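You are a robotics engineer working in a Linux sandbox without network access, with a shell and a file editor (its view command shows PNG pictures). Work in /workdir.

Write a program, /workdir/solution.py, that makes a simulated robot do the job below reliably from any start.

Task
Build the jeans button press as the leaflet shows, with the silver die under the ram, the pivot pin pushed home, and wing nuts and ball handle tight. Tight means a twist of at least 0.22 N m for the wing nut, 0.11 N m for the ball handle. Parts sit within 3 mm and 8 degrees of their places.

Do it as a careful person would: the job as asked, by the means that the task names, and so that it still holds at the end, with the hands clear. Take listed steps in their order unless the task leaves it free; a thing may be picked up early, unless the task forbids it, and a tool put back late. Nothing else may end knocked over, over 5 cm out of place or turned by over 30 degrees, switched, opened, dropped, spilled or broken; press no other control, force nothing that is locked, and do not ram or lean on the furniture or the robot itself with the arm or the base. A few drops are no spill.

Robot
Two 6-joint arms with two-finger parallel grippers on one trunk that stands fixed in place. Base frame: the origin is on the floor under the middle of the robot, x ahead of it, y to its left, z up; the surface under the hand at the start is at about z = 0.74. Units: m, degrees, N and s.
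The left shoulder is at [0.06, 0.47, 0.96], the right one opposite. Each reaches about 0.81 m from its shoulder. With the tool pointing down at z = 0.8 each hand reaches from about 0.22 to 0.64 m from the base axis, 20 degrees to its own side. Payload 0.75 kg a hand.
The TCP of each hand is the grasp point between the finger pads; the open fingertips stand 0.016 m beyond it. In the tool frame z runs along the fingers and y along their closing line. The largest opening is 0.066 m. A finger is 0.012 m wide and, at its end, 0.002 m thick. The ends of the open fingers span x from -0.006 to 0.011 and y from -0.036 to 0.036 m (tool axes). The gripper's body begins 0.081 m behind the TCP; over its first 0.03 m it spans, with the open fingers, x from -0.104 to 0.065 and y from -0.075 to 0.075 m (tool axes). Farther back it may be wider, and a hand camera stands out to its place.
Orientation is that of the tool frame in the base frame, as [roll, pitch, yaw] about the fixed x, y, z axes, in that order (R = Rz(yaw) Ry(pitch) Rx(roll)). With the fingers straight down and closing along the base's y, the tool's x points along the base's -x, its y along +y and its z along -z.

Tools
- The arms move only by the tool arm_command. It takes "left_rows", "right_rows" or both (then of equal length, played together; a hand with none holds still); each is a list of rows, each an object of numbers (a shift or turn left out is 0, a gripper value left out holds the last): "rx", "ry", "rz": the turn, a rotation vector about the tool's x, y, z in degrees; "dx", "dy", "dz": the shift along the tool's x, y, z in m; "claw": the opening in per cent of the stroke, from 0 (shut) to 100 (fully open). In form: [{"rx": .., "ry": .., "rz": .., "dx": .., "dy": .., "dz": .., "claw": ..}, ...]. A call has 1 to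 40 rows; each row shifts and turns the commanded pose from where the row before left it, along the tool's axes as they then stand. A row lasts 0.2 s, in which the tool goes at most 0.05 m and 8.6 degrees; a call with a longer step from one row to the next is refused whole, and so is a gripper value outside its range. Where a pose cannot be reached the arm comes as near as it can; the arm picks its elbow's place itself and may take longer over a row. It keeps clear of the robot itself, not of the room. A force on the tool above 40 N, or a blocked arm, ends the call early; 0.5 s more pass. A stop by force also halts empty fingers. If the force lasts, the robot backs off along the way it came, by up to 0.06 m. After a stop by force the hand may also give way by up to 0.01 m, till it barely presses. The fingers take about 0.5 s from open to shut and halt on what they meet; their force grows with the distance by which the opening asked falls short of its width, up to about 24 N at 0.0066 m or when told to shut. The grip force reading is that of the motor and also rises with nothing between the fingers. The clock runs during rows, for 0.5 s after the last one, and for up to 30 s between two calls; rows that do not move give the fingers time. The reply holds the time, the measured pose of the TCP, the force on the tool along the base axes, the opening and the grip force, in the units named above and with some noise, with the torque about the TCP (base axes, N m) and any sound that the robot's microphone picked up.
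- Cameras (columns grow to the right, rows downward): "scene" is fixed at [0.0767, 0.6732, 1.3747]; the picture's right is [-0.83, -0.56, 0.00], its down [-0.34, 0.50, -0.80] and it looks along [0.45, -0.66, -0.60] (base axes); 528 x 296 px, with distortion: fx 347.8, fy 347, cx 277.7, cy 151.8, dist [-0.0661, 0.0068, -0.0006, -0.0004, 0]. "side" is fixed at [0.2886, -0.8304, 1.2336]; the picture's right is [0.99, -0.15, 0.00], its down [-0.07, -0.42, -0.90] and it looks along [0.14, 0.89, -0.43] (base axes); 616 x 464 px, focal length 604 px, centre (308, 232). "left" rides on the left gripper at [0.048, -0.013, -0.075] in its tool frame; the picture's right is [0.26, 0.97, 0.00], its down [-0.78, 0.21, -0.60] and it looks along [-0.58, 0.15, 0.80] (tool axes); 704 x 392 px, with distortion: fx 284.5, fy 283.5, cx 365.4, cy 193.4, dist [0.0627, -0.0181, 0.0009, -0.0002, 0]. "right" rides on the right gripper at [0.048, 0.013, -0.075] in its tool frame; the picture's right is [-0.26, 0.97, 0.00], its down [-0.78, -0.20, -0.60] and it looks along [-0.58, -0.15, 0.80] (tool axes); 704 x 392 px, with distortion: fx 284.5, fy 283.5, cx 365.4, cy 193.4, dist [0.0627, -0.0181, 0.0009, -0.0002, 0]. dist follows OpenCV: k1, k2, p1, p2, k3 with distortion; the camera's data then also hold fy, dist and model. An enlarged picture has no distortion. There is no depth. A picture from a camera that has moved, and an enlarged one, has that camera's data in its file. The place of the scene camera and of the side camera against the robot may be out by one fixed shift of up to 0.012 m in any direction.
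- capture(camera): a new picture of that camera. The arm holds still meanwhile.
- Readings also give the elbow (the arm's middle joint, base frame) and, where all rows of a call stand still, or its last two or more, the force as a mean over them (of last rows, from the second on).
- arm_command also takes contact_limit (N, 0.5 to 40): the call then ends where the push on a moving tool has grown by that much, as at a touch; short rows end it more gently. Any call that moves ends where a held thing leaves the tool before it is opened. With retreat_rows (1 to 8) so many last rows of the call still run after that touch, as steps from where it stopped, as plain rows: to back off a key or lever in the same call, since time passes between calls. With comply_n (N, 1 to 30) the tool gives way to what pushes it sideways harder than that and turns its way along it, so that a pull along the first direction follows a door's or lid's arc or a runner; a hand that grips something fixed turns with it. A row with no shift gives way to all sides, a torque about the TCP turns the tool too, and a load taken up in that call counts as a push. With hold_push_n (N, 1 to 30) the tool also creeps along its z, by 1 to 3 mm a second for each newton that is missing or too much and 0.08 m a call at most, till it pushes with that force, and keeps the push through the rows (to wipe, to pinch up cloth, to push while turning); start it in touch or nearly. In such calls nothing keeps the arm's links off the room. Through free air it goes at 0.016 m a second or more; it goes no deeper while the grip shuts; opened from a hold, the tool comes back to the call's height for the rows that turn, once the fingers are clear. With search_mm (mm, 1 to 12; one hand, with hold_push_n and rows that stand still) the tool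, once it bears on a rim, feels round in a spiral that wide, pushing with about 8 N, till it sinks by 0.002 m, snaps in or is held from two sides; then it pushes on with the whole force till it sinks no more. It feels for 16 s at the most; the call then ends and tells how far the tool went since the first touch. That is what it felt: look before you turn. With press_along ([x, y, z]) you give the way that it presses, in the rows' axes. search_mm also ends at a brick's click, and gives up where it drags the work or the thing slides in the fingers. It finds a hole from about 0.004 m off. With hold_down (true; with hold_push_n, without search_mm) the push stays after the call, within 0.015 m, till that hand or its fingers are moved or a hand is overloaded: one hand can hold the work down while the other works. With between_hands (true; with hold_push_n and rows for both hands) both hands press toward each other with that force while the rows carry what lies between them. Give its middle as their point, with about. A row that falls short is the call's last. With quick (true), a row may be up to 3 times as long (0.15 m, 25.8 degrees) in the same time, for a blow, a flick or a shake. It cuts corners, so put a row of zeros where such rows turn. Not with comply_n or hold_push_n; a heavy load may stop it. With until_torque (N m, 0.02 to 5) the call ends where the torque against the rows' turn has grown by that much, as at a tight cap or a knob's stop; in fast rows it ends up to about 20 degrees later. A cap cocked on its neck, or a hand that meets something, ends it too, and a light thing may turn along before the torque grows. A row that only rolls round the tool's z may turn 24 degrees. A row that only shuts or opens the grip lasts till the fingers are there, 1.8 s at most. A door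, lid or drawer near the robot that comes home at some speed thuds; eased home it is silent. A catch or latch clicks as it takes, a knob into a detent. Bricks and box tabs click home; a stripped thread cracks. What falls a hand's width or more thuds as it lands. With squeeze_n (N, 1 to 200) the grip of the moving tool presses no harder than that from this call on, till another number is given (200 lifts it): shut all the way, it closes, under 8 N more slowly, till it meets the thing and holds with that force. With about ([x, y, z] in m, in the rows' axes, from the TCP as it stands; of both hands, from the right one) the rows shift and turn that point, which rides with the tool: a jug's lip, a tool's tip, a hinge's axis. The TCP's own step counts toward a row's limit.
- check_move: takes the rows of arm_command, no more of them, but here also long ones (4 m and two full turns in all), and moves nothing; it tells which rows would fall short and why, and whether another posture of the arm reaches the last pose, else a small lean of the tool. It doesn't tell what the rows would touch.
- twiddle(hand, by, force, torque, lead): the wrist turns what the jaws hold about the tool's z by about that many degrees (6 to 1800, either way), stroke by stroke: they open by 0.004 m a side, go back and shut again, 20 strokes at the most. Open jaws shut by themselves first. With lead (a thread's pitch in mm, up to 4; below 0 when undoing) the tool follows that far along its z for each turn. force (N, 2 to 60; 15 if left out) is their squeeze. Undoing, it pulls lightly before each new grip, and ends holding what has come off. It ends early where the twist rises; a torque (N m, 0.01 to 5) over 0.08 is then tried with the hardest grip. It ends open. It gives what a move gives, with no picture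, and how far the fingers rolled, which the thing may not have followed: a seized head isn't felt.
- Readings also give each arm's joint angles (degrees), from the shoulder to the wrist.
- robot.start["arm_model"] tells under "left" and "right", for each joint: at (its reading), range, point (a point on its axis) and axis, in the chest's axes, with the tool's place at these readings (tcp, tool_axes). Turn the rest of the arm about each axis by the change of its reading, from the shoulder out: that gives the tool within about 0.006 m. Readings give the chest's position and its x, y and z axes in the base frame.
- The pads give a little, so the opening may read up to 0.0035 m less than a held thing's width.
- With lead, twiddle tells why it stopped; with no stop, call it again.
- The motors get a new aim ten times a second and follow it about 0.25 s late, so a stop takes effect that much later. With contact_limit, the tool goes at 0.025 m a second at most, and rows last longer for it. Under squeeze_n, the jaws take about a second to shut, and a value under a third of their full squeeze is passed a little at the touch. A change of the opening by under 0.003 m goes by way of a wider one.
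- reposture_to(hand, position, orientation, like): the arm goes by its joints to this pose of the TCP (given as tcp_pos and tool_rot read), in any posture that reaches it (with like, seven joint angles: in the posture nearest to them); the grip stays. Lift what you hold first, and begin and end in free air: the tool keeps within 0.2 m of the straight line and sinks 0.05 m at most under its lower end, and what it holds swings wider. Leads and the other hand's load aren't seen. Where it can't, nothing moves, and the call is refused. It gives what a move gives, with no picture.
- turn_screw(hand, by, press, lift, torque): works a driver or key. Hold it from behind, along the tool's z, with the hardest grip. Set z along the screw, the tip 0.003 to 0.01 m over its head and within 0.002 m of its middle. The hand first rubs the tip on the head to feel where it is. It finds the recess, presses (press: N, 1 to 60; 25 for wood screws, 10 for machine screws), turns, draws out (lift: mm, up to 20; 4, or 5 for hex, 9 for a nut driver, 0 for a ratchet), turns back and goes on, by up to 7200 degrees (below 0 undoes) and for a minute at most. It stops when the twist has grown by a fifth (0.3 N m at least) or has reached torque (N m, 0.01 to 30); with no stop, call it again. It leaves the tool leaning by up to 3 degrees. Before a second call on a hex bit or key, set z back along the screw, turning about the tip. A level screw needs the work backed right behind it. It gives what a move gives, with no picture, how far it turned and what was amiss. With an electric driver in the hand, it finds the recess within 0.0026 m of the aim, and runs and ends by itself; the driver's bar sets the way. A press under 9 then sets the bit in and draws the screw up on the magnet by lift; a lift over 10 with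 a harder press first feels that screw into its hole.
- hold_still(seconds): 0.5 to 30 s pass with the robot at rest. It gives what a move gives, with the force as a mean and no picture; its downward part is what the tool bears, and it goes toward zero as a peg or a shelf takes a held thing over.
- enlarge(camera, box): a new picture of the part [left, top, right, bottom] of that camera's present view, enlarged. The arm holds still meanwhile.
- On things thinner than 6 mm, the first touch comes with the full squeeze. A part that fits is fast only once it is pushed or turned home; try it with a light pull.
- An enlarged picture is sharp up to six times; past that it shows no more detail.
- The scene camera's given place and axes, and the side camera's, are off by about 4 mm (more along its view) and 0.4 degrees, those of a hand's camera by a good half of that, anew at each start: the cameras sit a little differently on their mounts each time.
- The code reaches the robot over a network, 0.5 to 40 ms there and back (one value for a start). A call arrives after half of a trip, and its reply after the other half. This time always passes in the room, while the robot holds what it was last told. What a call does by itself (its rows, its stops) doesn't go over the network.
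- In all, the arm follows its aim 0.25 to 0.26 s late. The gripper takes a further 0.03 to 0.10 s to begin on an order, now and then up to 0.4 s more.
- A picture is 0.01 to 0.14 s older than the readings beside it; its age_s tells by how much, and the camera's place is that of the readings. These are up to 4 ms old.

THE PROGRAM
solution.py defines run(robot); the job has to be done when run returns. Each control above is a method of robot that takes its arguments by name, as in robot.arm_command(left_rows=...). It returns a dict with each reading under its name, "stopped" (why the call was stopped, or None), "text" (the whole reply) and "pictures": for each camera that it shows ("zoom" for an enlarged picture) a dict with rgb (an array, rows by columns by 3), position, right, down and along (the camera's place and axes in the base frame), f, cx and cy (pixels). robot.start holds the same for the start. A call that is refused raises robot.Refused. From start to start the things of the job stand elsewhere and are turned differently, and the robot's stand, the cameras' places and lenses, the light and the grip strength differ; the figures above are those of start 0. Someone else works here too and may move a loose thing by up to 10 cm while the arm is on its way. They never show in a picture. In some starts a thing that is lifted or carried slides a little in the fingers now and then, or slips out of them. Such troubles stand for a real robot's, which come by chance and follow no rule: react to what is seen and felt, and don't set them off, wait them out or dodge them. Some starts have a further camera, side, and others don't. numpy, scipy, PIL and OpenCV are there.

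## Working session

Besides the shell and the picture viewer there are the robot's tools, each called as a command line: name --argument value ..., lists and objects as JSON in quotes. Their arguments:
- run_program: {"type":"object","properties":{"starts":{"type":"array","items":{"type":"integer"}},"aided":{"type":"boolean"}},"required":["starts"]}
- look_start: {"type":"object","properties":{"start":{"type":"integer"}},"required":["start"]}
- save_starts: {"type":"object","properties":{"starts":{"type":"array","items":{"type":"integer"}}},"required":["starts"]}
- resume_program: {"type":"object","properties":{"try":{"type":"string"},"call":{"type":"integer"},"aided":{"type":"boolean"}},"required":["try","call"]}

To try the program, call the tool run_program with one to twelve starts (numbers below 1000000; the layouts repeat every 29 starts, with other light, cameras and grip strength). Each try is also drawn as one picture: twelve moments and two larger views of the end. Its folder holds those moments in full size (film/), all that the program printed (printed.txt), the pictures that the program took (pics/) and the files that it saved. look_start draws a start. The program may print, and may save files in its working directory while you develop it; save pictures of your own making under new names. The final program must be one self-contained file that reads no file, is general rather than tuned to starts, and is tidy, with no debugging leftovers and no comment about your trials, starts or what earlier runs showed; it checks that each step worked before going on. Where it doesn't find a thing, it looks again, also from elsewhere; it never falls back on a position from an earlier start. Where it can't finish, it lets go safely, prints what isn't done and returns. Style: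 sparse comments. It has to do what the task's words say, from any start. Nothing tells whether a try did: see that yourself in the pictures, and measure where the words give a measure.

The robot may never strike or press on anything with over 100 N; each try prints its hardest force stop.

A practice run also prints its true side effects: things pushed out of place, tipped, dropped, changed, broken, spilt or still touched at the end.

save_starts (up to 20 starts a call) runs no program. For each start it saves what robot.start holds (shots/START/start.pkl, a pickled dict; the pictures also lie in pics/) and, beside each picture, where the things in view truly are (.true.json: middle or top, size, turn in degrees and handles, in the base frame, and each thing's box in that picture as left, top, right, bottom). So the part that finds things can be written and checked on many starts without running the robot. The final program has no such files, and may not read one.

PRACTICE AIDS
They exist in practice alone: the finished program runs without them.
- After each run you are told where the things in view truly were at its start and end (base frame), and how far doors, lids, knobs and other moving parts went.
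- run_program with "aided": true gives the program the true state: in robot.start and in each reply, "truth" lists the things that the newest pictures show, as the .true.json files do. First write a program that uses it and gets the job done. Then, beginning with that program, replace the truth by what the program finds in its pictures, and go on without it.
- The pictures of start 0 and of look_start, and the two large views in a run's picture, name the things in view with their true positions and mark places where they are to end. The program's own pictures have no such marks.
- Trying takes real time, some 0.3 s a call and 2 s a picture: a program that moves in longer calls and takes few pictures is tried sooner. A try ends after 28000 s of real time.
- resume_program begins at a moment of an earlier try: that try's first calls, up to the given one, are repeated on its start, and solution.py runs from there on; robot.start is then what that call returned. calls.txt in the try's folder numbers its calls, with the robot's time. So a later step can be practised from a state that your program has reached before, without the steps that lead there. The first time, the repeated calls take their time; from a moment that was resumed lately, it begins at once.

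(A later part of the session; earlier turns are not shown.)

```bash
cd /workdir && wc -l src/*.py && ls exp && cat mk.sh && free -m
```

```text
   379 src/arm.py
   165 src/cam.py
   101 src/devlog.py
   283 src/find.py
    83 src/fit.py
   884 src/job.py
   131 src/kin.py
   386 src/plan.py
   232 src/scene.py
   151 src/shapes.py
  2795 total
aided.py
basic.py
e1.py
e10.py
e11.py
e12.py
e13.py
e14.py
e15.py
e16.py
e17.py
e18.py
e2.py
e20.py
e21.py
e22.py
e23.py
e24.py
e25.py
e26.py
e27.py
e3.py
e30.py
e4.py
e5.py
e6.py
e7.py
e8.py
e9.py
full.py
t20.py
#!/bin/sh
# mk.sh files... : dev build
cd /workdir; cat src/kin.py src/cam.py src/shapes.py src/fit.py src/arm.py src/scene.py src/plan.py $(ls src/find.py 2>/dev/null) src/job.py src/devlog.py "$@" > solution.py && python -c "compile(open('solution.py').read(),'s','exec')"
               total        used        free      shared  buff/cache   available
Mem:            3984         364        3444          13         407        3620
Swap:              0           0           0
```

```bash
cd /workdir && cat src/job.py
```

```text
PARK = (0.24, 0.52, 1.05)
# Where each hand looks to take in its side of the board: ahead of the base and outward from it, and the picture's spin.
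SURVEY = ((-0.18, 0.34, 0), (-0.05, 0.38, 0), (0.1, 0.33, 0), (0.1, 0.07, 0), (-0.16, 0.04, 0), (-0.08, 0.12, 100), (-0.02, 0.2, -110))
HALVES = ((0.03, 0, 0.53, 0.5), (0.47, 0, 0.97, 0.5))
TIGHT = {'wing nut': 0.22, 'ball': 0.11}
LOOSE = ('lever', 'pin', 'ball')
PITCH, JOINT_DRAG = 0.001, 0.08


class Seat:
    """Where a part belongs on its target (mm), how deep it goes past the rim, and how far off it still finds its way in."""

    def __init__(self, kind, target, place, depth, capture, short=0.0, lead=(0, 0, 0), R=None):
        self.kind, self.target, self.local = kind, target, at(np.eye(4), *place, R)
        self.depth, self.capture, self.short, self.lead = depth / 1000, capture / 1000, short / 1000, np.divide(lead, 1000)
        self.twist = {'frame': 0.4, 'lever': 1.0, 'pin': 2.0}.get(kind, 6) * DEG
        self.slant = {'frame': 1.0, 'ram': 1.2, 'lever': 1.5}.get(kind, 2.5) * DEG

    @property
    def P(self):
        return self.target.T @ self.local

    @property
    def way(self):
        return -self.P[:3, 2]

    def judge(self, stance, space):
        """What it costs that the camera cannot see the seat from this stance, or that a threaded part cannot be turned far."""
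        rim = apply(stance.P, self.lead + UP * (self.depth - self.short + 0.001))
        cost = 1.5 * (self.target is space.scene.base and self.kind != 'frame' and space.scene.hidden(rim, space.arm.eye(stance.lifted)[:3, 3]))
        return cost + (0.3 * (12 - len(arc(space, stance.T, stance.q, stance.P, stance.opening, 12))) if self.kind in TIGHT else 0)

    def station(self, P):
        spins, out = 1 if SPINS.get(self.kind) == 1 else 24, P[:3, 2]
        return Station(shifted(P, out * self.short), out * (self.depth - self.short + 0.012), spins, 0.003, seat=self.judge)


class Mover:
    """Moves the two arms about the scene, one at a time."""

    def __init__(self, robot):
        self.robot, self.scene = robot, Scene()
        self.arms = [Arm(robot, side) for side in ('left', 'right')]
        base, frame, lever = self.scene.base, self.scene.frame, self.scene.lever
        seats = ([Seat('frame', base, (5, 13, 20), 19, 1.3)]
                 + [Seat('washer', base, (x, 13, 29.9), 9.1, 1.6, 5.5) for x in (-80, 90)]
                 + [Seat('wing nut', base, (x, 13, 31.9), 7.1, 1.4, 5.5) for x in (-80, 90)]
                 + [Seat('silver die', frame, (-30, 0, 0.5), 9.4, 1.2), Seat('brass die', base, (-45, -35, 10.6), 9.4, 1.2),
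                    Seat('black die', base, (15, -35, 10.6), 9.4, 1.2), Seat('spring', frame, (-30.2, 0, 109), 6, 1.8),
                    Seat('ram', frame, (-30.2, 0, 62), 73, 1.8), Seat('lever', frame, (-40.2, 0, 148.2), 21.8, 0.9, lead=(68, 0, 0)),
                    Seat('pin', frame, (28, 17.6, 158.2), 31, 1.4, 6, R=rot([math.pi / 2, 0, 0])),
                    Seat('ball', lever, (-72, 0, 7.7), 8.3, 1.4, 6.7)])
        for part, seat in zip(self.scene.parts, seats):
            part.seat = seat

    def space(self, arm, *but):
        return Space(self.scene, arm, self.scene.points(*but))

    def go(self, arm, q, **options):
        part, G = arm.held or (None, None)
        space = self.space(arm, part)
        if not arm.in_step:
            arm.resync()
        path = q is not None and (arm.heavy and space.carry(arm.q, q, arm.hold, G) or space.route(arm.q, q, arm.width, part and (part.shape, G)))
        if not path:
            stash(noway=(arm.side, arm.q, q, arm.width, part and (part.kind, G)), errors=arm.errors, parts=[(p.kind, p.T) for p in self.scene.things(part)])
            raise Setback('no free way')
        note('go', arm.side, len(path), np.degrees(q))
        arm.parked = False
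        arm.drive(path, pace=0.025 if part else 0.04, corners=len(path) < 12, **options)
        if np.abs(arm.q - q).max() > 8 * DEG:
            raise Setback('the arm did not get there')

    def parking(self, arm):
        return arm.ik(pose(tool_axes(0.3 * arm.sign, 0), np.multiply(PARK, (1, arm.sign, 1))))

    def use(self, arm):
        """Parks every other arm."""
        for other in self.arms:
            if other is not arm and not other.parked:
                self.go(other, self.parking(other))
                other.parked = True

    def widest(self, arm, poses, least, *but):
        """The widest useful opening that is free at these poses."""
        space = self.space(arm, *but)
        need = min([0.004] + [space.gap(T, least) - 0.0003 for T in poses])
        for opening in np.minimum(least + np.array([0.014, 0.009, 0.004]), STROKE):
            if min(space.gap(T, opening) for T in poses) > need:
                return opening
        return least

    def reach(self, arm, T, entry):
        """Brings the fingers along their own line to T."""
        for back, pace in ((entry - 0.014, 0.012), (0.014, 0.008), (0.002, 0.005)):
            arm.slide(shifted(T, -T[:3, 2] * back), pace=pace)
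            if back > 0.01 and not arm.settle(shifted(T, -T[:3, 2] * back), 0.0035 if back > 0.015 else 0.002):
                break
        else:
            arm.settle(T)
        if np.linalg.norm(arm.miss(T, TIP)[0]) > 0.0035:
            raise Setback('something is in the way')

    def withdraw(self, arm, distance=0.04):
        """Draws the fingers back along their own line, or else upward."""
        T = arm.tool
        for way, share in itertools.product((-T[:3, 2], unit(UP - T[:3, 2]), UP), (1, 0.6)):
            path = arm.line(shifted(T, way * distance * share))
            if path:
                return arm.drive(path, pace=0.012)
        arm.drive([arm.q - (0, distance / 0.5, 0, 0, 0, 0)], pace=0.012)


class Lookout(Mover):
    """Finds things and measures where they are."""

    def survey(self):
        """Calibrates both arms over the board, and finds the base and all the parts."""
        scene, shift = self.scene, self.wander()
        for arm in self.arms:
            arm.resync()
            arm.drive([self.parking(arm)], opening=STROKE)
            arm.parked = True
        pictures = [*self.robot.start['pictures'].values(), self.robot.capture(camera='scene')['pictures']['scene']]
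        scene.base.T = spot_base([View(picture) for picture in pictures])
        scene.board.T = scene.holders.T = pose(None, scene.base.T[:3, 3])
        views, bases = [], []
        for arm in self.arms:
            own = self.scan(arm, shift)
            arm.calibrate(own)
            bases.append(find_base([arm.locate(view) for view in own if view.dist.any()]))
            views += own
        arm.shift(*np.round((bases[0] - bases[1])[:2, 3] / GRID) * GRID)
        views = [view.arm.locate(view) for view in views]
        scene.base.T = bases[0]
        scene.board.T = scene.holders.T = find_board([view for view in views if view.dist.any()], bases[0][:3, 3])
        self.seek(views)
        for one, other in (scene.parts[1:3], scene.parts[3:5]):
            if one.T is None or other.T is not None and (one.centre - other.centre) @ scene.base.T[:3, 0] > 0:
                one.T, other.T = other.T, one.T

    def wander(self):
        """A new shift for the places from which the board is scanned."""
        self.scans = getattr(self, 'scans', -1) + 1
        return min(self.scans, 1) * 0.05 * rot_z(2.4 * self.scans)[:, 1]

    def scan(self, arm, shift):
        """Pictures of this arm's side of the board."""
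        self.use(arm)
        views, space = [], self.space(arm)
        for x, y, spin in SURVEY:
            point = self.scene.board.T[:3, 3] + shift + (x, y * arm.sign, 0)
            for slant, yaw, distance in itertools.product((12, 20, 28, 36, 44), (0, 15, 30), (0.31, 0.35, 0.39)):
                T = arm.facing(point, distance, -yaw * DEG * arm.sign, slant * DEG, spin * DEG * arm.sign)
                q = arm.ik(T, reach=0.58)
                if q is not None and T[2, 3] > 0.97 and T[0, 3] > 0.18 and min(space.gap(T, STROKE), space.forearm(q)) > 0.012:
                    self.go(arm, q, rest=True, opening=STROKE)
                    whole = arm.look()
                    views += [whole] + [arm.enlarged(np.multiply(box, (whole.w, whole.h) * 2)) for box in HALVES]
                    break
        return views

    def viewers(self, point, count):
        """Brings one arm after another to see the point, each time from a new side."""
        options, rays = [], []
        for arm, slant, yaw, distance, spin in itertools.product(self.arms, (15, 30, 42, 55), range(0, 360, 30), (0.25, 0.32), (0, 90, -90)):
            T = arm.facing(point, distance, yaw * DEG, slant * DEG, spin * DEG)
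            if T[2, 3] > 0.9 and T[0, 3] > 0.2 and T[1, 3] * arm.sign > -0.25:
                options.append((float(strain(arm, T)) + abs(slant - 35) / 40 + 5 * distance, arm, T, unit(arm.eye(T)[:3, 3] - point)))
        spaces = {arm: self.space(arm) for arm in self.arms}
        for _ in range(count):
            options.sort(key=lambda option: option[0] + 0.3 * option[1].parked + sum(12 * max(option[3] @ ray - 0.7, 0) for ray in rays))
            for cost, arm, T, ray in options:
                q = arm.solve(T)[0]
                if cost < 6 and min(spaces[arm].gap(T, STROKE), spaces[arm].forearm(q)) > 0.015 and not self.scene.hidden(point + ray * 0.035, point + ray * 0.25):
                    rays.append(ray)
                    self.use(arm)
                    self.go(arm, q, rest=True, opening=STROKE)
                    yield arm
                    break

    def seek(self, views=()):
        """Finds the parts that are missing or in doubt: in the pictures at hand, by a closer look, then all over the board."""
        scene, views, seen, spots = self.scene, list(views), [], []
        for turn in range(5):
            doubtful = [part for part in scene.parts if part.doubtful and all(math.dist(part.centre[:2], other[:2]) > 0.04 for other in seen)]
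            places, fresh = [part.centre for part in doubtful] + spots, len(views)
            if doubtful and not turn:
                self.use(None)
            for part in doubtful:
                part.T, part.doubtful = None, False
            missing = [part for part in scene.parts if part.T is None]
            if not missing:
                break
            for place in places:
                if all(math.dist(place[:2], other[:2]) > 0.04 for other in seen):
                    seen.append(np.r_[place[:2], scene.support(place) + 0.01])
                    for arm in self.viewers(seen[-1], 2):
                        views += filter(None, (arm.look(), arm.zoom(seen[-1:], 0.1)))
            if len(views) == fresh and (turn or not views):
                shift = self.wander()
                views += [view for arm in self.arms for view in self.scan(arm, shift)]
            for part in missing:
                if part.kind in TINTS:
                    part.T = find_tinted(scene, views, part)
            spots = Search(scene, [view for view in views if not view.dist.any()]).find([part for part in missing if part.kind not in TINTS])
            note('seek', turn, len(views), 'missing', [p.kind for p in scene.parts if p.T is None], 'doubtful', [p.kind for p in scene.parts if p.doubtful], len(spots))
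        for part in scene.parts:
            part.doubtful = False

    def seek_press(self):
        base = self.scene.base
        T = find_base([arm.look() for arm in self.viewers(base.centre + UP * 0.01, 3)])
        self.scene.move(base, T if T[:3, 0] @ base.T[:3, 0] > 0 else T @ pose(rot_z(math.pi)))
        base.doubtful = False

    def blockers(self, part, eye, T):
        found, ray = [], apply(T, part.shape.middle) - eye
        for other in self.scene.things(part):
            share = np.clip((other.centre - eye) @ ray / (ray @ ray), 0, 1)
            if np.linalg.norm(other.centre - eye - share * ray) < other.shape.radius + part.shape.radius:
                found.append((other.shape, other.T, -0.0002))
        return found

    def refit(self, arm, part, prior, reach, starts=(), enough=0.6):
        """Fits a part in a new close picture, from its last pose and if need be from others; returns as fit_shape does."""
        view = arm.zoom(apply(part.T, part.shape.corners), 0.012)
        if view is None:
            return part.T, 0.0, 0
        blockers = self.blockers(part, view.T[:3, 3], part.T)
        fits = [fit_shape([view], part.shape, part.T, prior, reach, blockers)]
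        if fits[0][1] < enough:
            fits += [fit_shape([view], part.shape, T, prior, reach, blockers) for T in starts]
        T, share, count = max(fits, key=lambda fit: fit[1] * fit[2] / (fit[2] + 15))
        note('  fit', part.kind, (apply(T, part.shape.middle) - part.centre) * 1e3, np.degrees(rotvec(T[:3, :3] @ part.T[:3, :3].T)), share, count, len(fits))
        stash(kind=part.kind, T0=part.T, T=T, views=[(view.T, view.n)])
        return T, share, count

    def verify(self, arm, part):
        """Measures a loose part from near by, and tells whether it is still there."""
        tilt = 1.5 if part.kind in ('frame', 'lever', 'ram', 'pin') else 0.4
        starts = [shifted(part.T, rot_z(k * math.pi / 3)[:, 0] * 0.007) for k in range(6)]
        T, share, count = self.refit(arm, part, leeway((3, 3, 0.4 + tilt / 2), (tilt, tilt, 8)), 0.005, starts, 0.52)
        part.doubtful = share < 0.47
        if not part.doubtful:
            part.T = T
        return not part.doubtful

    def gauge(self, arm):
        """Measures how the part sits in the fingers."""
        (part, G), centre = arm.held, arm.hold.centre
        view = arm.zoom(apply(arm.tool @ G, part.shape.corners), 0.008)
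        if view is None or arm.width < arm.hold.width - 0.006:
            raise Setback('the %s has slipped' % part.kind)
        due, axes = view.tool @ G, view.tool[:3, :3]
        blockers, prior = self.blockers(part, view.T[:3, 3], due), leeway((1, 0.3, 0.7), (1, 1.5, 1), axes)
        if len(edge_points(view, part.shape, due, blockers, 260)[0]) < 0.7 * len(edge_points(view, part.shape, due, (), 260)[0]):
            note('  gauge: hidden')
            return

        def tried(pivot, x, z, spin=0):
            start = shifted(turned(due @ pose(rot_z(spin * DEG)), apply(due, centre), axes[:, 1] * pivot * DEG), axes @ (x, 0, z) / 1000)
            T, share, _ = fit_shape([view], part.shape, start, prior, 0.003, blockers, pivot=centre)
            return share - 0.008 * abs(pivot) ** 0.8 - 0.01 * math.hypot(x, z), share, T

        fits = [tried(pivot, 0, 0, spin) for pivot in (0, -8, 8) for spin in range(0, 60, 6 if part.kind == 'pin' else 60)]
        if max(fit[1] for fit in fits) < 0.6:
            fits += [tried(*start) for start in itertools.product(range(-36, 37, 9), (-5, 0, 5), (-5, 0, 5, 10))]
        _, share, T = max(fits, key=lambda fit: fit[0])
        note('  gauge', part.kind, (apply(T, centre) - apply(due, centre)) @ axes * 1e3, np.degrees(rotvec(T[:3, :3] @ due[:3, :3].T)) @ axes, share, len(fits))
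< truncated lines 273-594 >
... 0.001:
                    self.set_aside(arm, part)
                    continue
                arm.held = None
            if self.space(arm).gap(arm.tool, arm.width) < 0.015:
                arm.jaws(self.widest(arm, [arm.tool], arm.width + 0.008 * (arm.width > 0.001)))
                self.withdraw(arm)

    def set_aside(self, arm, part):
        stance = arm.stance
        way, off = unit(stance.rise), stance.P[:3, 3] + stance.rise - part.T[:3, 3]
        if off @ way > 0 and np.linalg.norm(np.cross(off, way)) < 0.03:
            if part.kind in TIGHT and np.linalg.norm(part.T[:3, 3] - part.seat.P[:3, 3]) < 0.01 and self.threaded(arm, part):
                return self.leave_seated(arm, part)
            self.lift(arm, way * (off @ way))
        self.put_down(part, plan_put(self.scene, part, arm.hold))


class Builder(Handler):
    """Builds the press."""

    def axis(self, part):
        return pose(part.seat.P[:3, :3], part.T[:3, 3])

    def watch(self, arm, part, reach=0.005):
        """Measures a part on its stud."""
        seat, nut = part.seat, part.kind == 'wing nut'
        starts = [at(part.T, 0, 0, 0, rot_z(spin * DEG)) for spin in range(15, 180, 15) if nut]
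        starts += [matched(at(seat.P, 0, y, z), part.T) for y in ((0,) if nut else (0, -5, 5)) for z in (0, 3, 6)]
        T, share, count = self.refit(arm, part, leeway((2, 2, 1), (0.4, 0.4, 12)), reach, starts, 0.62 if nut else 0.5)
        if share > 0.38:
            part.T = matched(pose(seat.P[:3, :3], T[:3, 3]), T)
            note('  watch: off', (T[:3, 3] - seat.P[:3, 3]) * 1e3)
        elif count >= 45:
            part.built = False
            self.confirm(arm, part)
            part.built = True
            raise Setback('the %s was not to be seen from the hand that turns it' % part.kind)

    def come_to(self, arm, part, q, opening):
        """Brings an arm near a part on its stud, and measures that part from there."""
        self.use(arm)
        self.go(arm, q)
        arm.jaws(opening)
        self.aim(arm, part.seat.target, part.centre)
        self.watch(arm, part, 0.005 if part.kind == 'wing nut' else 0.008)

    def enter(self, ball, orbit, spin):
        """Brings the open fingers round the ball."""
        arm, T = orbit.arm, orbit.pose(self.axis(ball), spin)
        self.come_to(arm, ball, arm.solve(shifted(T, -T[:3, 2] * 0.035), orbit.joints(self.axis(ball), spin))[0], orbit.hold.width + SLACK)
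        self.reach(arm, orbit.pose(self.axis(ball), spin), 0.035)

    def grip(self, orbit):
        orbit.arm.jaws(0)
        if abs(orbit.arm.width - orbit.hold.width) > 0.004:
            raise Setback('missed the ball')

    def tighten(self, turner, S, spin, goal):
        """Turns on in small steps till the twist is reached or the stroke ends; returns the spin and the greatest steady twist."""
        arm, twists = turner.arm, [0.0, 0.0]
        while spin > turner.low and min(twists[-2:]) < goal and len(twists) < (30 if max(twists[-3:]) > 0.14 else 14):
            before, spin = turner.joints(S, spin), spin - (1 if twists[-1] >= goal else 4) * DEG
            q = turner.joints(S, spin)
            low, high = arm.band(q)
            arm.order(q + np.where(np.abs(q - before) < 0.1 * DEG, (low + high) / 2, np.where(q > before, high, low)))
            twists.append(turner.twist)
        note('  twists', ' '.join('%.2f' % t for t in twists[2:]), 'width', arm.width * 1e3, 'miss', (arm.fk(turner.joints(S, spin)) - arm.tool)[:3, 3] * 1e3)
        arm.resync()
        return spin, max(map(min, zip(twists, twists[1:])))

    def screw_nut(self, nut):
        """Runs a wing nut down its stud by half turns, and tightens it."""
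        fork = plan_fork([self.space(arm, nut) for arm in self.arms], nut.seat.P, nut.forks)
        nut.forks.append(fork)
        arm, goal, spin = fork.arm, 0.03 + 1.45 * TIGHT[nut.kind], fork.high - 90 * DEG
        note('  fork', arm.side, fork.tilt / DEG, fork.yaw / DEG, fork.high / DEG, fork.price)
        T = fork.pose(nut.T, spin, PASSING)
        self.come_to(arm, nut, arm.solve(shifted(T, -T[:3, 2] * 0.035))[0], PASSING)
        self.reach(arm, fork.pose(nut.T, spin, PASSING), 0.035)
        for count in range(20):
            S, wings = nut.T, math.atan2(nut.T[1, 0], nut.T[0, 0])
            start, far = fork.start(wings), count and S[2, 3] - nut.seat.P[2, 3] > 0.002 and nut.turns < 4
            arm.drive(fork.way(S, spin, start, PASSING), pace=0.08, free=False, quick=True)
            note('   back', arm.miss(fork.pose(S, start, PASSING), fork.point(PASSING))[0] * 1e3)
            arm.settle(fork.pose(S, start, PASSING), 0.002, fork.point(PASSING), 4)
            arm.jaws(DRIVING)
            width = arm.width
            try:
                arm.drive(fork.way(S, start, fork.low, DRIVING), pace=0.08 if far else 0.03, free=False, until_torque=0.12, quick=bool(far))
                spin, twist, stiff = fork.low, fork.twist, fork.twist > 0.14
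            except Halted:
                spin, twist, stiff = fork.spin, fork.twist, True
            note('  stroke', count, 'far' if far else '', 'from', (fork.high - start) / DEG, 'by', (start - spin) / DEG, 'twist %.2f' % twist, 'width', width * 1e3, arm.width * 1e3,
                 'miss', arm.miss(fork.pose(S, spin, DRIVING), fork.point(DRIVING))[0] * 1e3)
            if stiff:
                spin, twist = self.tighten(fork, S, spin, goal)
            turn = max(start + 15 * DEG - LAG - spin, 0)
            nut.turns += turn / (2 * math.pi)
            nut.T = at(S, 0, 0, -np.clip((S - nut.seat.P)[2, 3], 0, PITCH * turn / (2 * math.pi)) * 1000, rot_z(-turn))
            arm.drive(fork.way(S, spin, spin + 20 * DEG, PASSING), pace=0.03, free=False)
            spin += 20 * DEG
            arm.jaws(PASSING)
            if stiff or count % 4 == 0:
                self.aim(arm, nut.seat.target, nut.centre)
                self.watch(arm, nut)
                tell(nut.kind)
            if stiff and twist >= goal and (nut.turns > 5.2 or (nut.T - nut.seat.P)[2, 3] < 0.0015):
                return self.withdraw(arm, 0.035)
        raise Setback('the wing nut does not get tight')

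    def screw_ball(self, ball):
        """Runs the ball down its stud stroke by stroke, and tightens it."""
        choices = orbits([self.space(arm, ball) for arm in self.arms], ball.seat.P)
        orbit = max(choices, key=lambda orbit: min((orbit.high - orbit.low) / DEG, 240) - 20 * orbit.price
                    - 40 * sum(orbit.hold.resembles(other) for other in ball.failed))
        ball.failed.append(orbit.hold)
        note('  orbit', orbit.hold.arm.side, orbit.hold.pitch / DEG, orbit.hold.flip, (orbit.high - orbit.low) / DEG, orbit.price)
        arm = orbit.arm
        self.enter(ball, orbit, orbit.high)
        skews, idle, stiff, firm = [], [JOINT_DRAG], False, 0
        while ball.turns < 14:
            S, drag = self.axis(ball), np.median(idle[-7:])
            arm.settle(orbit.pose(S, orbit.high), 0.0013, tries=4)
            self.grip(orbit)
            if stiff:
                spin, twist = self.tighten(orbit, S, orbit.high, drag + 1.7 * TIGHT[ball.kind])
                arm.jaws(orbit.hold.width + SLACK)
                firm = firm + 1 if twist > drag + 1.3 * TIGHT[ball.kind] else 0
                if firm > 2 or firm and twist >= drag + 1.7 * TIGHT[ball.kind] and ball.turns > 5.5:
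                    return self.withdraw(arm, 0.035)
            else:
                spin, twist = self.run_down(orbit, S, np.mean(skews or [np.zeros(3)], 0))
            note('  stroke', ball.turns, 'stiff' if stiff else '', 'by', (orbit.high - spin) / DEG, 'twist %.2f' % twist, 'drag %.2f' % drag, 'miss', arm.miss(orbit.pose(S, spin), TIP)[0] * 1e3)
            ball.turns += max(orbit.high - spin, 0.1) / (2 * math.pi)
            stiff = twist > drag + 0.1
            idle += [twist] * (not stiff)
            gauging = len(skews) < 2 and spin == orbit.low
            if gauging:
                self.watch(arm, ball)
            last = self.axis(ball)
            arm.drive(orbit.way(last, spin, orbit.high), pace=0.03)
            self.watch(arm, ball)
            if gauging:
                skews.append((last - self.axis(ball))[:3, 3] * (1, 1, 0))
            tell(ball.kind)
        raise Setback('the ball does not get tight')

    def run_down(self, orbit, S, skew):
        """One quick stroke, at whose end the arm sees the axis shifted by skew; returns the spin and the twist at its end."""
        arm = orbit.hold.arm
        try:
            arm.drive(orbit.way(S, orbit.high, orbit.low, skew), pace=0.03, free=False, until_torque=0.15)
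            spin, twist = orbit.low, orbit.twist
        except Halted:
            arm.resync()
            M = inv(S) @ arm.tool @ orbit.hold.G
            spin, twist = orbit.high + 0.3 - (orbit.high + 0.3 - math.atan2(M[1, 0], M[0, 0])) % (2 * math.pi), 1.0
        arm.jaws(orbit.hold.width + SLACK)
        return spin, twist

    def measure_pin(self, pin, arm):
        """How far the pin stands out from home, as seen from this arm's pose or else from another."""
        seat, frame = pin.seat, self.scene.frame
        for arm in itertools.chain([arm] if arm else [], self.viewers(apply(seat.P, (0, 0, 0.045)), 3)):
            self.aim(arm, frame, apply(seat.P, (0, 0, 0.03)))
            view = arm.zoom(apply(seat.P, [(0, 0, 0.02), (0, 0, 0.08)]), 0.015)
            T, share = fit_pin(view, seat.P, self.blockers(pin, view.T[:3, 3], seat.P)) if view else (None, 0)
            if share > 0.45:
                pin.T = T
                short = (apply(inv(seat.P) @ T, (0, 0, 0.041)) - (0, 0, 0.041))
                note('  pin', short * 1e3, share)
                tell('pin', 'lever')
                return short[2]
            note('  pin not seen', share)
        pin.built, pin.doubtful = False, True
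        raise Setback('the pin is not in the fork')

    def push_home(self, pin):
        """Pushes the pin on with the fingertips, then squeezes its head toward the far cheek, which puts no load on the press."""
        frame, arm, home = self.scene.frame, next((arm for arm in self.arms if not arm.parked), None), False
        for _ in range(6):
            short = self.measure_pin(pin, arm)
            if home and short < 0.0025:
                return
            pinch = short < 0.0125
            arm, local, q = plan_pin([self.space(arm, pin) for arm in self.arms], frame.T, pinch, max(short, 0))
            self.use(arm)
            self.go(arm, q)
            arm.jaws(STROKE if pinch else 0, 200 if pinch else 10)
            self.aim(arm, frame, apply(frame.T, local[:3, 3]))
            T, way = frame.T @ local, pin.seat.way
            if pinch:
                self.reach(arm, shifted(T, -way * short / 2), 0.04)
                arm.jaws(0.046 + short / 2)
                arm.slide(T, pace=0.003, free=False)
                arm.jaws(0.039)
                note('  pinch', arm.width * 1e3)
                home = 0.0443 < arm.width < 0.0475
                arm.resync()
                arm.jaws(0.058)
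            else:
                self.reach(arm, shifted(T, -way * (short + 0.005)), 0.04)
                arm.slide(shifted(T, -way * 0.003), pace=0.003, free=False)
                note('  shove', arm.miss(T, TIP)[0] * 1e3)
                arm.slide(shifted(arm.tool, -way * 0.008), pace=0.004)
            self.withdraw(arm)
        raise Setback('the pin does not go home')

    def centre_lever(self, ball):
        """Sets the lever straight in its fork, where turning the ball has left it to one side."""
        lever = self.scene.lever
        for turn in range(3):
            for arm in self.viewers(apply(lever.T, (0, 0, 0.02)), 1):
                self.aim(arm, lever, apply(lever.T, (-0.04, 0, 0.01)))
            off = apply(inv(lever.seat.P) @ lever.T, (-0.072, 0, 0))[1]
            note('  lever off', off * 1e3)
            tell('lever', 'ball', 'pin')
            if abs(off) < 0.002 or turn == 2:
                return arm
            orbit = min(orbits([self.space(arm, ball) for arm in self.arms], ball.seat.P), key=lambda orbit: orbit.price)
            arm, spin = orbit.arm, (orbit.high + orbit.low) / 2
            self.enter(ball, orbit, spin)
            T = orbit.pose(self.axis(ball), spin)
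            self.grip(orbit)
            arm.settle(shifted(T, -lever.seat.P[:3, 1] * off), 0.0006, tries=6)
            arm.resync()
            arm.jaws(orbit.hold.width + SLACK)
            self.withdraw(arm, 0.035)

    def mount(self, part):
        """One step of the leaflet, from however far it has got."""
        if part.T is None:
            self.seek()
        if part.T is None:
            raise Setback('the %s is not to be found' % part.kind)
        if not part.built:
            self.insert(part)
            checkpoint(self, '%din' % self.scene.parts.index(part))
        if part.kind == 'wing nut':
            self.screw_nut(part)
        elif part.kind == 'pin':
            self.push_home(part)
        elif part.kind == 'ball':
            self.screw_ball(part)

    def look_over(self):
        pin, ball = self.scene.parts[-2:]
        if self.measure_pin(pin, self.centre_lever(ball)) > 0.0025:
            self.push_home(pin)

    def persist(self, step, *arguments):
        """Carries a step out, taking it up again after each setback; returns whether it worked."""
        for attempt in range(7):
            try:
                if attempt and step != self.survey:
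                    self.let_go()
                    if self.scene.base.doubtful:
                        self.seek_press()
                    if any(part.doubtful for part in self.scene.parts):
                        self.seek()
                step(*arguments)
                return True
            except Exception as trouble:
                print('setback:', trouble)
                blame(trouble)
        return False

    def finish(self):
        """Leaves the hands empty and clear."""
        for _ in range(3):
                if any(arm.held or not arm.in_step for arm in self.arms):
                    self.let_go()
                return self.use(None)
            for arm in self.arms:
                    if not arm.parked:
                        self.withdraw(arm)

    def build(self):
        """Does the job; returns what is left undone."""
        undone = list(self.scene.parts)
        if self.persist(self.survey):
            checkpoint(self, 'survey')
            self.persist(self.stage)
            while undone and self.persist(self.mount, undone[0]):
                undone.pop(0)
        checked = not undone and self.persist(self.look_over)
        self.finish()
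        return [part.kind for part in undone] + ['the last check'] * (not checked)
```

```bash
cd /workdir && sed -n 272,600p src/job.py
```

```text
        note('  gauge', part.kind, (apply(T, centre) - apply(due, centre)) @ axes * 1e3, np.degrees(rotvec(T[:3, :3] @ due[:3, :3].T)) @ axes, share, len(fits))
        stash(kind=part.kind, T0=due, T=T, views=[(view.T, view.n)])
        if share < 0.35:
            raise Setback('the %s cannot be made out in the fingers' % part.kind)
        part.T, arm.held = T, (part, inv(view.tool) @ T)

    def aim(self, arm, target, point):
        """Measures where the press, and the target on it, lie as this arm sees them near that point."""
        scene, base = self.scene, self.scene.base
        views = [view for view in (arm.look(), arm.zoom([point], 0.03)) if view]
        scene.move(base, matched(pose(None, (*base.T[:2, 3], BOARD_Z)), base.T))
        if scene.frame.built:
            scene.move(scene.frame, scene.frame.seat.P)
        built = [base] + [part for part in scene.parts if part.built]
        fixed = [part for part in built if part.kind not in LOOSE and part.kind != 'wing nut']
        shape, pivot = joined([(part.shape, inv(base.T) @ part.T) for part in fixed]), apply(inv(base.T), point)
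        blockers = [(arm.held[0].shape, views[0].tool @ arm.held[1], 0.0005)] if arm.held else []
        blockers += [(part.shape, part.T, 0.001) for part in built if part not in fixed]

        def tried(x, y, yaw):
            T = turned(at(base.T, x, y, 0), point, UP * yaw * DEG)
            T = fit_shape(views[:1], shape, T, leeway((4, 4, 1.2), (0.3, 0.3, 2)), 0.007, blockers, 500, pivot)[0]
            return fit_shape(views, shape, T, leeway((1, 1, 0.7), (0.2, 0.2, 1)), 0.0015, blockers, 500, pivot)

        fits = [tried(0, 0, 0)]
        if fits[0][1] < 0.6 and fits[0][2] >= 60:
            fits += [tried(*start) for start in ((9, 0, 0), (-9, 0, 0), (0, 9, 0), (0, -9, 0), (0, 0, 4), (0, 0, -4))]
        T, share, count = max(fits, key=lambda fit: fit[1] * fit[2] / (fit[2] + 30))
        note('  aim', (apply(T, pivot) - point) * 1e3, np.degrees(rotvec(T[:3, :3] @ base.T[:3, :3].T)), share, count, len(fits))
        if count >= 60 and share > 0.4:
            scene.move(base, T)
        elif count >= 200:
            base.doubtful = True
            raise Setback('the press is not where it was')
        blockers = blockers[:bool(arm.held)] + [(part.shape, part.T, -0.0002 if part in fixed else 0.001) for part in built if part is not target]
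        pivot = apply(inv(target.T), apply(base.T, pivot))
        if target is scene.lever:
            T, share, count = self.fit_lever(views, blockers, pivot)
        else:
            T, share, count = fit_shape(views, target.shape, target.T, leeway(0.4, (0.15, 0.15, 0.4)), 0.001, blockers, 500, pivot)
        note('  aim', target.kind, (apply(T, pivot) - apply(target.T, pivot)) * 1e3, np.degrees(rotvec(T[:3, :3] @ target.T[:3, :3].T)), share, count)
        stash(kind=target.kind, T0=target.T, T=T, views=[(v.T, v.n) for v in views])
        if share > 0.4:
            scene.move(target, T)

    def fit_lever(self, views, blockers, pivot):
        """The lever's pose in the fork, where it has some play."""
        seat, fits = self.scene.lever.seat, []
        prior, hole = leeway((2.5, 4, 1.2), (1, 1, 1.5), seat.P[:3, :3]), apply(seat.P, seat.lead + UP * 0.01)
        for yaw, along in itertools.product((0, -1.5, 1.5, -3, 3), (0, -3, 3)):
            start = turned(at(seat.P, along, 0, 0), hole, UP * yaw * DEG)
            fits.append(fit_shape(views, SHAPES['lever'], start, prior, 0.003, blockers, 400, pivot, seat.P))
        return max(fits, key=lambda fit: fit[1])

    def confirm(self, arm, part):
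        """Makes sure by sight that the part sits where it was put on its seat."""
        seat, local = part.seat, inv(part.seat.P) @ part.T
        starts = [(0, 0, 0, rot_z(spin * DEG)) for spin in range(20, 180, 20) if part.kind == 'wing nut'] + [(0, 0, 5)]
        for k, arm in enumerate(itertools.chain([arm, arm], self.viewers(part.centre, 2))):
            if k:
                self.aim(arm, seat.target, part.centre)
            part.T = seat.P @ local
            T, share, count = self.refit(arm, part, leeway(1.5, (1, 1, 4)), 0.003, [at(part.T, *start) for start in starts], 0.5)
            if count >= 45 and share > 0.45:
                off, part.T = np.linalg.norm(apply(T, part.shape.middle) - part.centre), T
                if off < 0.0035:
                    return
                if k > 1:
                    raise Setback('the %s is not quite in its place' % part.kind)
        part.doubtful = True
        raise Setback('the %s is not in its place' % part.kind)


class Handler(Lookout):
    """Picks parts up, and puts them down or in."""

    def pick(self, part, stance):
        hold, arm = stance.hold, stance.hold.arm
        part.failed.append(hold)
        self.use(arm)
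        self.go(arm, stance.q_entry)
        arm.jaws(self.widest(arm, [between(stance.T, stance.entry, k / 2) for k in range(3)], stance.opening, part))
        before = part.T
        if not self.verify(arm, part):
            part.failed.pop()
            raise Setback('the %s is not where it was' % part.kind)
        if part.kind not in SPINS:
            part.T = matched(part.T, before)
        P, part.doubtful = part.T @ inv(before) @ stance.P, True
        T = P @ inv(hold.G)
        self.reach(arm, T, hold.entry)
        if hold.grip[3] < 1:
            arm.slide(shifted(T, -UP * 0.003), pace=0.003, free=False)
            arm.resync()
        arm.jaws(0, 10 if part.kind == 'washer' else 200)
        note('  width', arm.width * 1e3, 'of', hold.width * 1e3, 'off', apply(inv(T), arm.tool[:3, 3]) * 1e3)
        if not hold.width - 0.005 < arm.width < hold.width + 0.003:
            raise Setback('missed the ' + part.kind)
        lying = part.T if part.kind == 'lever' else matched(part.T, P)
        slip = apply(inv(arm.tool) @ lying, hold.centre) - apply(hold.G, hold.centre)
        arm.held, arm.hold, arm.stance = (part, shifted(hold.G, slip * (1, 0, 1))), hold, stance
        self.lift(arm, stance.rise)
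        self.gauge(arm)

    def lift(self, arm, rise):
        if arm.heavy:
            path = [arm.turned_to(arm.q[:3] - (0, 0, share * rise[2] / Chain.FORE), arm.tool[:3, :3], arm.q) for share in (0.2, 0.4, 0.6, 0.8, 1)]
            arm.drive([q for q in path if q is not None] or [arm.q], free=False)
        else:
            arm.slide(shifted(arm.tool, rise), pace=0.008)

    def hover(self, arm, T, way):
        """Brings the tool to a little before T, so that it comes on from there."""
        gap = (T[:3, 3] - arm.tool[:3, 3]) @ way
        if arm.heavy:
            return self.lift(arm, UP * (0.013 - gap)) if gap < 0.008 else None
        if gap < 0.011:
            arm.slide(shifted(arm.tool, way * (gap - 0.016)), pace=0.006)
        arm.slide(shifted(T, -way * (0.009 if abs(way[2]) > 0.5 else 0.006)), pace=0.004)

    def probe(self, arm, seat, P):
        """Feeds the held part toward P, its pose at the rim; returns whether it went in, and where it met the rim."""
        way, G = seat.way, arm.held[1]
        T, point = P @ inv(G), apply(G, seat.lead)
        self.hover(arm, T, way)
        side = np.linalg.svd([way])[2][1:]
        stalls, fixes, met, trace = 0, 0, None, []
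        for _ in range(60):
            shift, turn = arm.miss(T, point)
            swing = arm.levers(point)[:3, 1]
            swung = unit(swing) @ way > 0.8
            line = unit(swing) if swung else way
            gap = shift @ way
            aside = shift - line * gap / (line @ way)
            trace.append('%.1f/%.1f' % (np.linalg.norm(aside) * 1e3, gap * 1e3))
            if stalls < 3 and (gap > -0.001 or met is None):
                met = way * gap - shift
            if gap < -0.0025 or stalls > (5 if seat.kind in TIGHT and gap < -0.0004 else 8):
                break
            askew = abs(turn[2]) > seat.twist or np.linalg.norm(turn[:2]) > seat.slant
            care = weights(0.3, 0.5 * seat.slant / DEG, line, 2.5, 0.6 * seat.twist / DEG)
            if gap > 0.0015 and fixes < 14 and (askew or np.linalg.norm(aside) > 0.0006 + 0.1 * max(gap - 0.004, 0)):
                arm.nudge(aside + line * min(gap - 0.004, 0), turn, point, care)
                fixes += 1
                trace[-1] += 'T'
                continue
            push = np.eye(6)[1] * 0.0018 / np.linalg.norm(swing)
            if stalls > 2:
                sway = 0.002 * np.array([math.cos(2.4 * stalls), math.sin(2.4 * stalls)]) @ side + shift - way * gap
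                J = arm.levers(point)[:3] * (1, not swung, not swung, 1, 1, 0)
                arm.step(J.T @ np.linalg.solve(J @ J.T + 1e-3 * np.eye(3), sway + way * 0.0018 * (not swung)) + push * swung, False)
                trace[-1] += 'W'
            elif swung:
                arm.step(push, gap > 0.003, 0.7)
            else:
                care = weights(0.4, 0.6 * seat.slant / DEG, way, 0.7, 0.6 * seat.twist / DEG)
                arm.nudge(aside * (gap > 0) + way * 0.0025, turn * (gap > 0), point, care, gap > 0.003)
            gain = gap - arm.miss(T, point)[0] @ way
            stalls = stalls + 1 if stalls > 2 or (gap < 0.0025 and gain < 0.0004) else 0
        note('  probe', ' '.join(trace), 'met', met * 1e3, 'turn', np.degrees(turn))
        return (-0.0048 < gap < 0.0018 if seat.kind in TIGHT else gap < -0.0025), met

    def feed(self, arm, part):
        """Feeds the held part in past the rim, trying nearby places till it goes in; returns its pose when home."""
        seat = part.seat
        side = np.linalg.svd([seat.way])[2][1:]
        spots = np.stack(np.meshgrid(*[np.arange(-12, 13) * 0.0003] * 2), -1).reshape(-1, 2)
        chance = (1 + np.sum(spots ** 2, 1) / 0.001 ** 2) ** -2.5

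        def caught(place):
            return np.exp(-(np.linalg.norm(spots - place, axis=-1) / seat.capture) ** 4)

        for _ in range(7):
            self.gauge(arm)
            self.aim(arm, seat.target, apply(seat.P, seat.lead) - seat.way * seat.depth)
            way, G = seat.way, arm.held[1]
            P = seat.P if SPINS.get(part.kind) == 1 else matched(seat.P, arm.tool @ G)
            T = shifted(P, -way * seat.short) @ inv(G)
            if arm.ik(T, arm.q) is None or self.space(arm, part).gap(T, arm.width) < -0.002:
                raise Setback('the %s has shifted too far in the fingers' % part.kind)
            offset = spots[np.argmax(caught(spots[:, None]) @ chance)] @ side
            inside, met = self.probe(arm, seat, shifted(P, offset - way * seat.depth))
            home = shifted(P, (offset + met) / 2)
            if inside and (part.kind not in TIGHT or self.start_thread(arm, part, home)):
                return home
            chance *= 1 - 0.8 * caught(side @ (offset + met))
            self.hover(arm, shifted(P, -way * (seat.depth + 0.006)) @ inv(G), way)
        raise Setback('the %s does not go in' % part.kind)

    def start_thread(self, arm, part, P):
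        """Turns the held part on its stud as far as the arm can, with a light push; returns whether the thread has caught."""
        now = arm.tool @ arm.held[1]
        S = matched(shifted(P, UP * (now[2, 3] - P[2, 3] - 0.0015)), now)
        path = arc(self.space(arm, part), S @ inv(arm.held[1]), arm.q, S, arm.stance.opening, 24)
        note('  start thread', len(path) * 6)
        if path:
            arm.drive(path, pace=0.014, free=False)
        return self.threaded(arm, part)

    def threaded(self, arm, part):
        """Pulls lightly: a part on its thread stays where it is, or brings the lever along."""
        T, lever = arm.tool, self.scene.lever
        arm.slide(shifted(T, UP * 0.008), pace=0.004, free=False)
        rise = arm.tool[2, 3] - T[2, 3]
        note('  pull', rise * 1e3)
        if part.kind == 'ball' and rise > 0.0035:
            views, hole = [arm.look()], apply(lever.T, lever.seat.lead + UP * 0.01)
            blockers = [(part.shape, views[0].tool @ arm.held[1], 0.001), (self.scene.frame.shape, self.scene.frame.T, 0)]
            shares = [fit_shape(views, lever.shape, turned(lever.T, hole, lever.T[:3, 1] * lift / 0.14), leeway(0.5, 0.2), 0.001, blockers)[1]
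                      for lift in (0, rise)]
            note('  lever', np.array(shares) * 100)
            rise *= shares[0] > shares[1]
        if rise < 0.0035:
            arm.slide(T, pace=0.004, free=False)
        return rise < 0.0035

    def press(self, arm, P, way, lead, beyond, patience=2):
        """Moves the held part on toward P till it is there or stuck; returns how far it is short."""
        T, point, stalls, trace = P @ inv(arm.held[1]), apply(arm.held[1], lead), 0, []
        side = np.linalg.svd([way])[2][1:]
        for _ in range(50):
            shift, turn = arm.miss(T, point)
            gap = shift @ way
            trace.append('%.1f/%.1f' % (np.linalg.norm(shift - way * gap) * 1e3, gap * 1e3))
            if gap < 0.0005 - beyond or stalls > (1 if gap < 0.0015 else 2 if gap < 0.0025 else patience):
                break
            sway = 0.003 * (stalls > 2) * np.array([math.cos(2.4 * stalls), math.sin(2.4 * stalls)]) @ side
            arm.nudge(0.5 * (shift - way * gap) + sway + way * np.clip(0.6 * gap, 0.0018, 0.005 if stalls < 2 else 0.003), 0.5 * turn,
                      point, weights(0.5, 1, way, 0.7, 2), False, 0.75)
            stalls = stalls + 1 if gap - arm.miss(T, point)[0] @ way < 0.0004 else 0
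        note('  press', ' '.join(trace), 'turn', np.degrees(turn))
        return gap

    def release(self, arm):
        part, G = arm.held
        T = arm.tool
        opening = self.widest(arm, [T, shifted(T, -T[:3, 2] * 0.02)], arm.stance.opening, part)
        part.T, part.doubtful, arm.held = T @ G, True, None
        arm.resync()
        arm.jaws(opening)
        note('  let go', (arm.tool[:3, 3] - T[:3, 3]) * 1e3, opening * 1e3)
        self.withdraw(arm, arm.hold.entry)

    def put_down(self, part, stance):
        arm = stance.hold.arm
        arm.stance = stance
        self.go(arm, stance.q_over)
        with contextlib.suppress(Setback):
            self.gauge(arm)
        G = arm.held[1]
        P = stance.P if part.kind in SPINS else matched(stance.P, arm.tool @ G)
        T = P @ inv(G)
        if arm.line(T) is None or self.space(arm, part).gap(T, arm.width) < -0.002:
            T = shifted(stance.T, UP * (apply(stance.P, part.shape.corners)[:, 2].min() - apply(stance.T @ G, part.shape.corners)[:, 2].min()))
        self.hover(arm, T, -UP)
        self.press(arm, T @ G, -UP, stance.hold.centre, 0.001)
        self.release(arm)
        part.T = P
        if not self.verify(arm, part):
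            raise Setback('the %s has not stayed as it was put down' % part.kind)

    def fetch(self, part):
        """Brings the part to just before its seat; returns the arm."""
        for _ in range(5):
            pick, put, last = plan_transfer(self.scene, self.arms, part, part.seat.station(part.seat.P))
            self.pick(part, pick)
            if last:
                put.hold.arm.stance = put
                self.go(put.hold.arm, put.q_over)
                return put.hold.arm
            self.put_down(part, put)
            part.failed.pop()
        raise Setback('no way to bring the %s to its place' % part.kind)

    def insert(self, part):
        seat, arm = part.seat, self.fetch(part)
        P = shifted(self.feed(arm, part), -seat.way * seat.short)
        if part.kind == 'pin':
            arm.slide(P @ inv(arm.held[1]), pace=0.004, free=False)
        if part.kind not in TIGHT:
            lead = seat.lead if part.kind in ('frame', 'lever') else arm.hold.centre
            gap = self.press(arm, P, seat.way, lead, 0 if seat.short else 0.0015, 2 if part.kind == 'pin' else 8)
            if gap > (0.015 if part.kind == 'pin' else 0.003):
                raise Setback('the %s is stuck' % part.kind)
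        self.leave_seated(arm, part)

    def leave_seated(self, arm, part):
        seat, held = part.seat, arm.tool @ arm.held[1]
        self.release(arm)
        part.T, part.doubtful = seat.P if SPINS.get(part.kind) == 1 else matched(seat.P, held), False
        if part.kind in TIGHT or part.kind == 'pin':
            part.T = shifted(part.T, -seat.way * seat.short)
        if part.kind != 'pin':
            self.confirm(arm, part)
        part.built = True
        tell(part.kind)

    def stage(self):
        """Moves parts out from where the press will stand in the way of the hands."""
        goals = {self.scene.base: self.scene.base.T}
        for part in self.scene.parts:
            P = goals[part.seat.target] @ part.seat.local
            if len(goals) > 1 and part.T is not None:
                coming = np.vstack([apply(T, other.shape.skin) for other, T in goals.items()][1:])
                move = plan_transfer(self.scene, self.arms, part, part.seat.station(P), coming)
                if move:
                    note('=== staging', part.kind)
                    self.pick(part, move[0])
                    self.put_down(part, move[1])
                    part.failed.pop()
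            goals[part] = P

    def let_go(self):
        """After a setback: puts down what is held and gets the fingers clear."""
        for arm in self.arms:
            if arm.parked:
                continue
            arm.resync()
            if arm.held:
                arm.jaws(0)
                part, G = arm.held
                part.T, part.doubtful = arm.tool @ G, True
                if arm.width > 0.001:
                    self.set_aside(arm, part)
                    continue
                arm.held = None
            if self.space(arm).gap(arm.tool, arm.width) < 0.015:
                arm.jaws(self.widest(arm, [arm.tool], arm.width + 0.008 * (arm.width > 0.001)))
                self.withdraw(arm)
```

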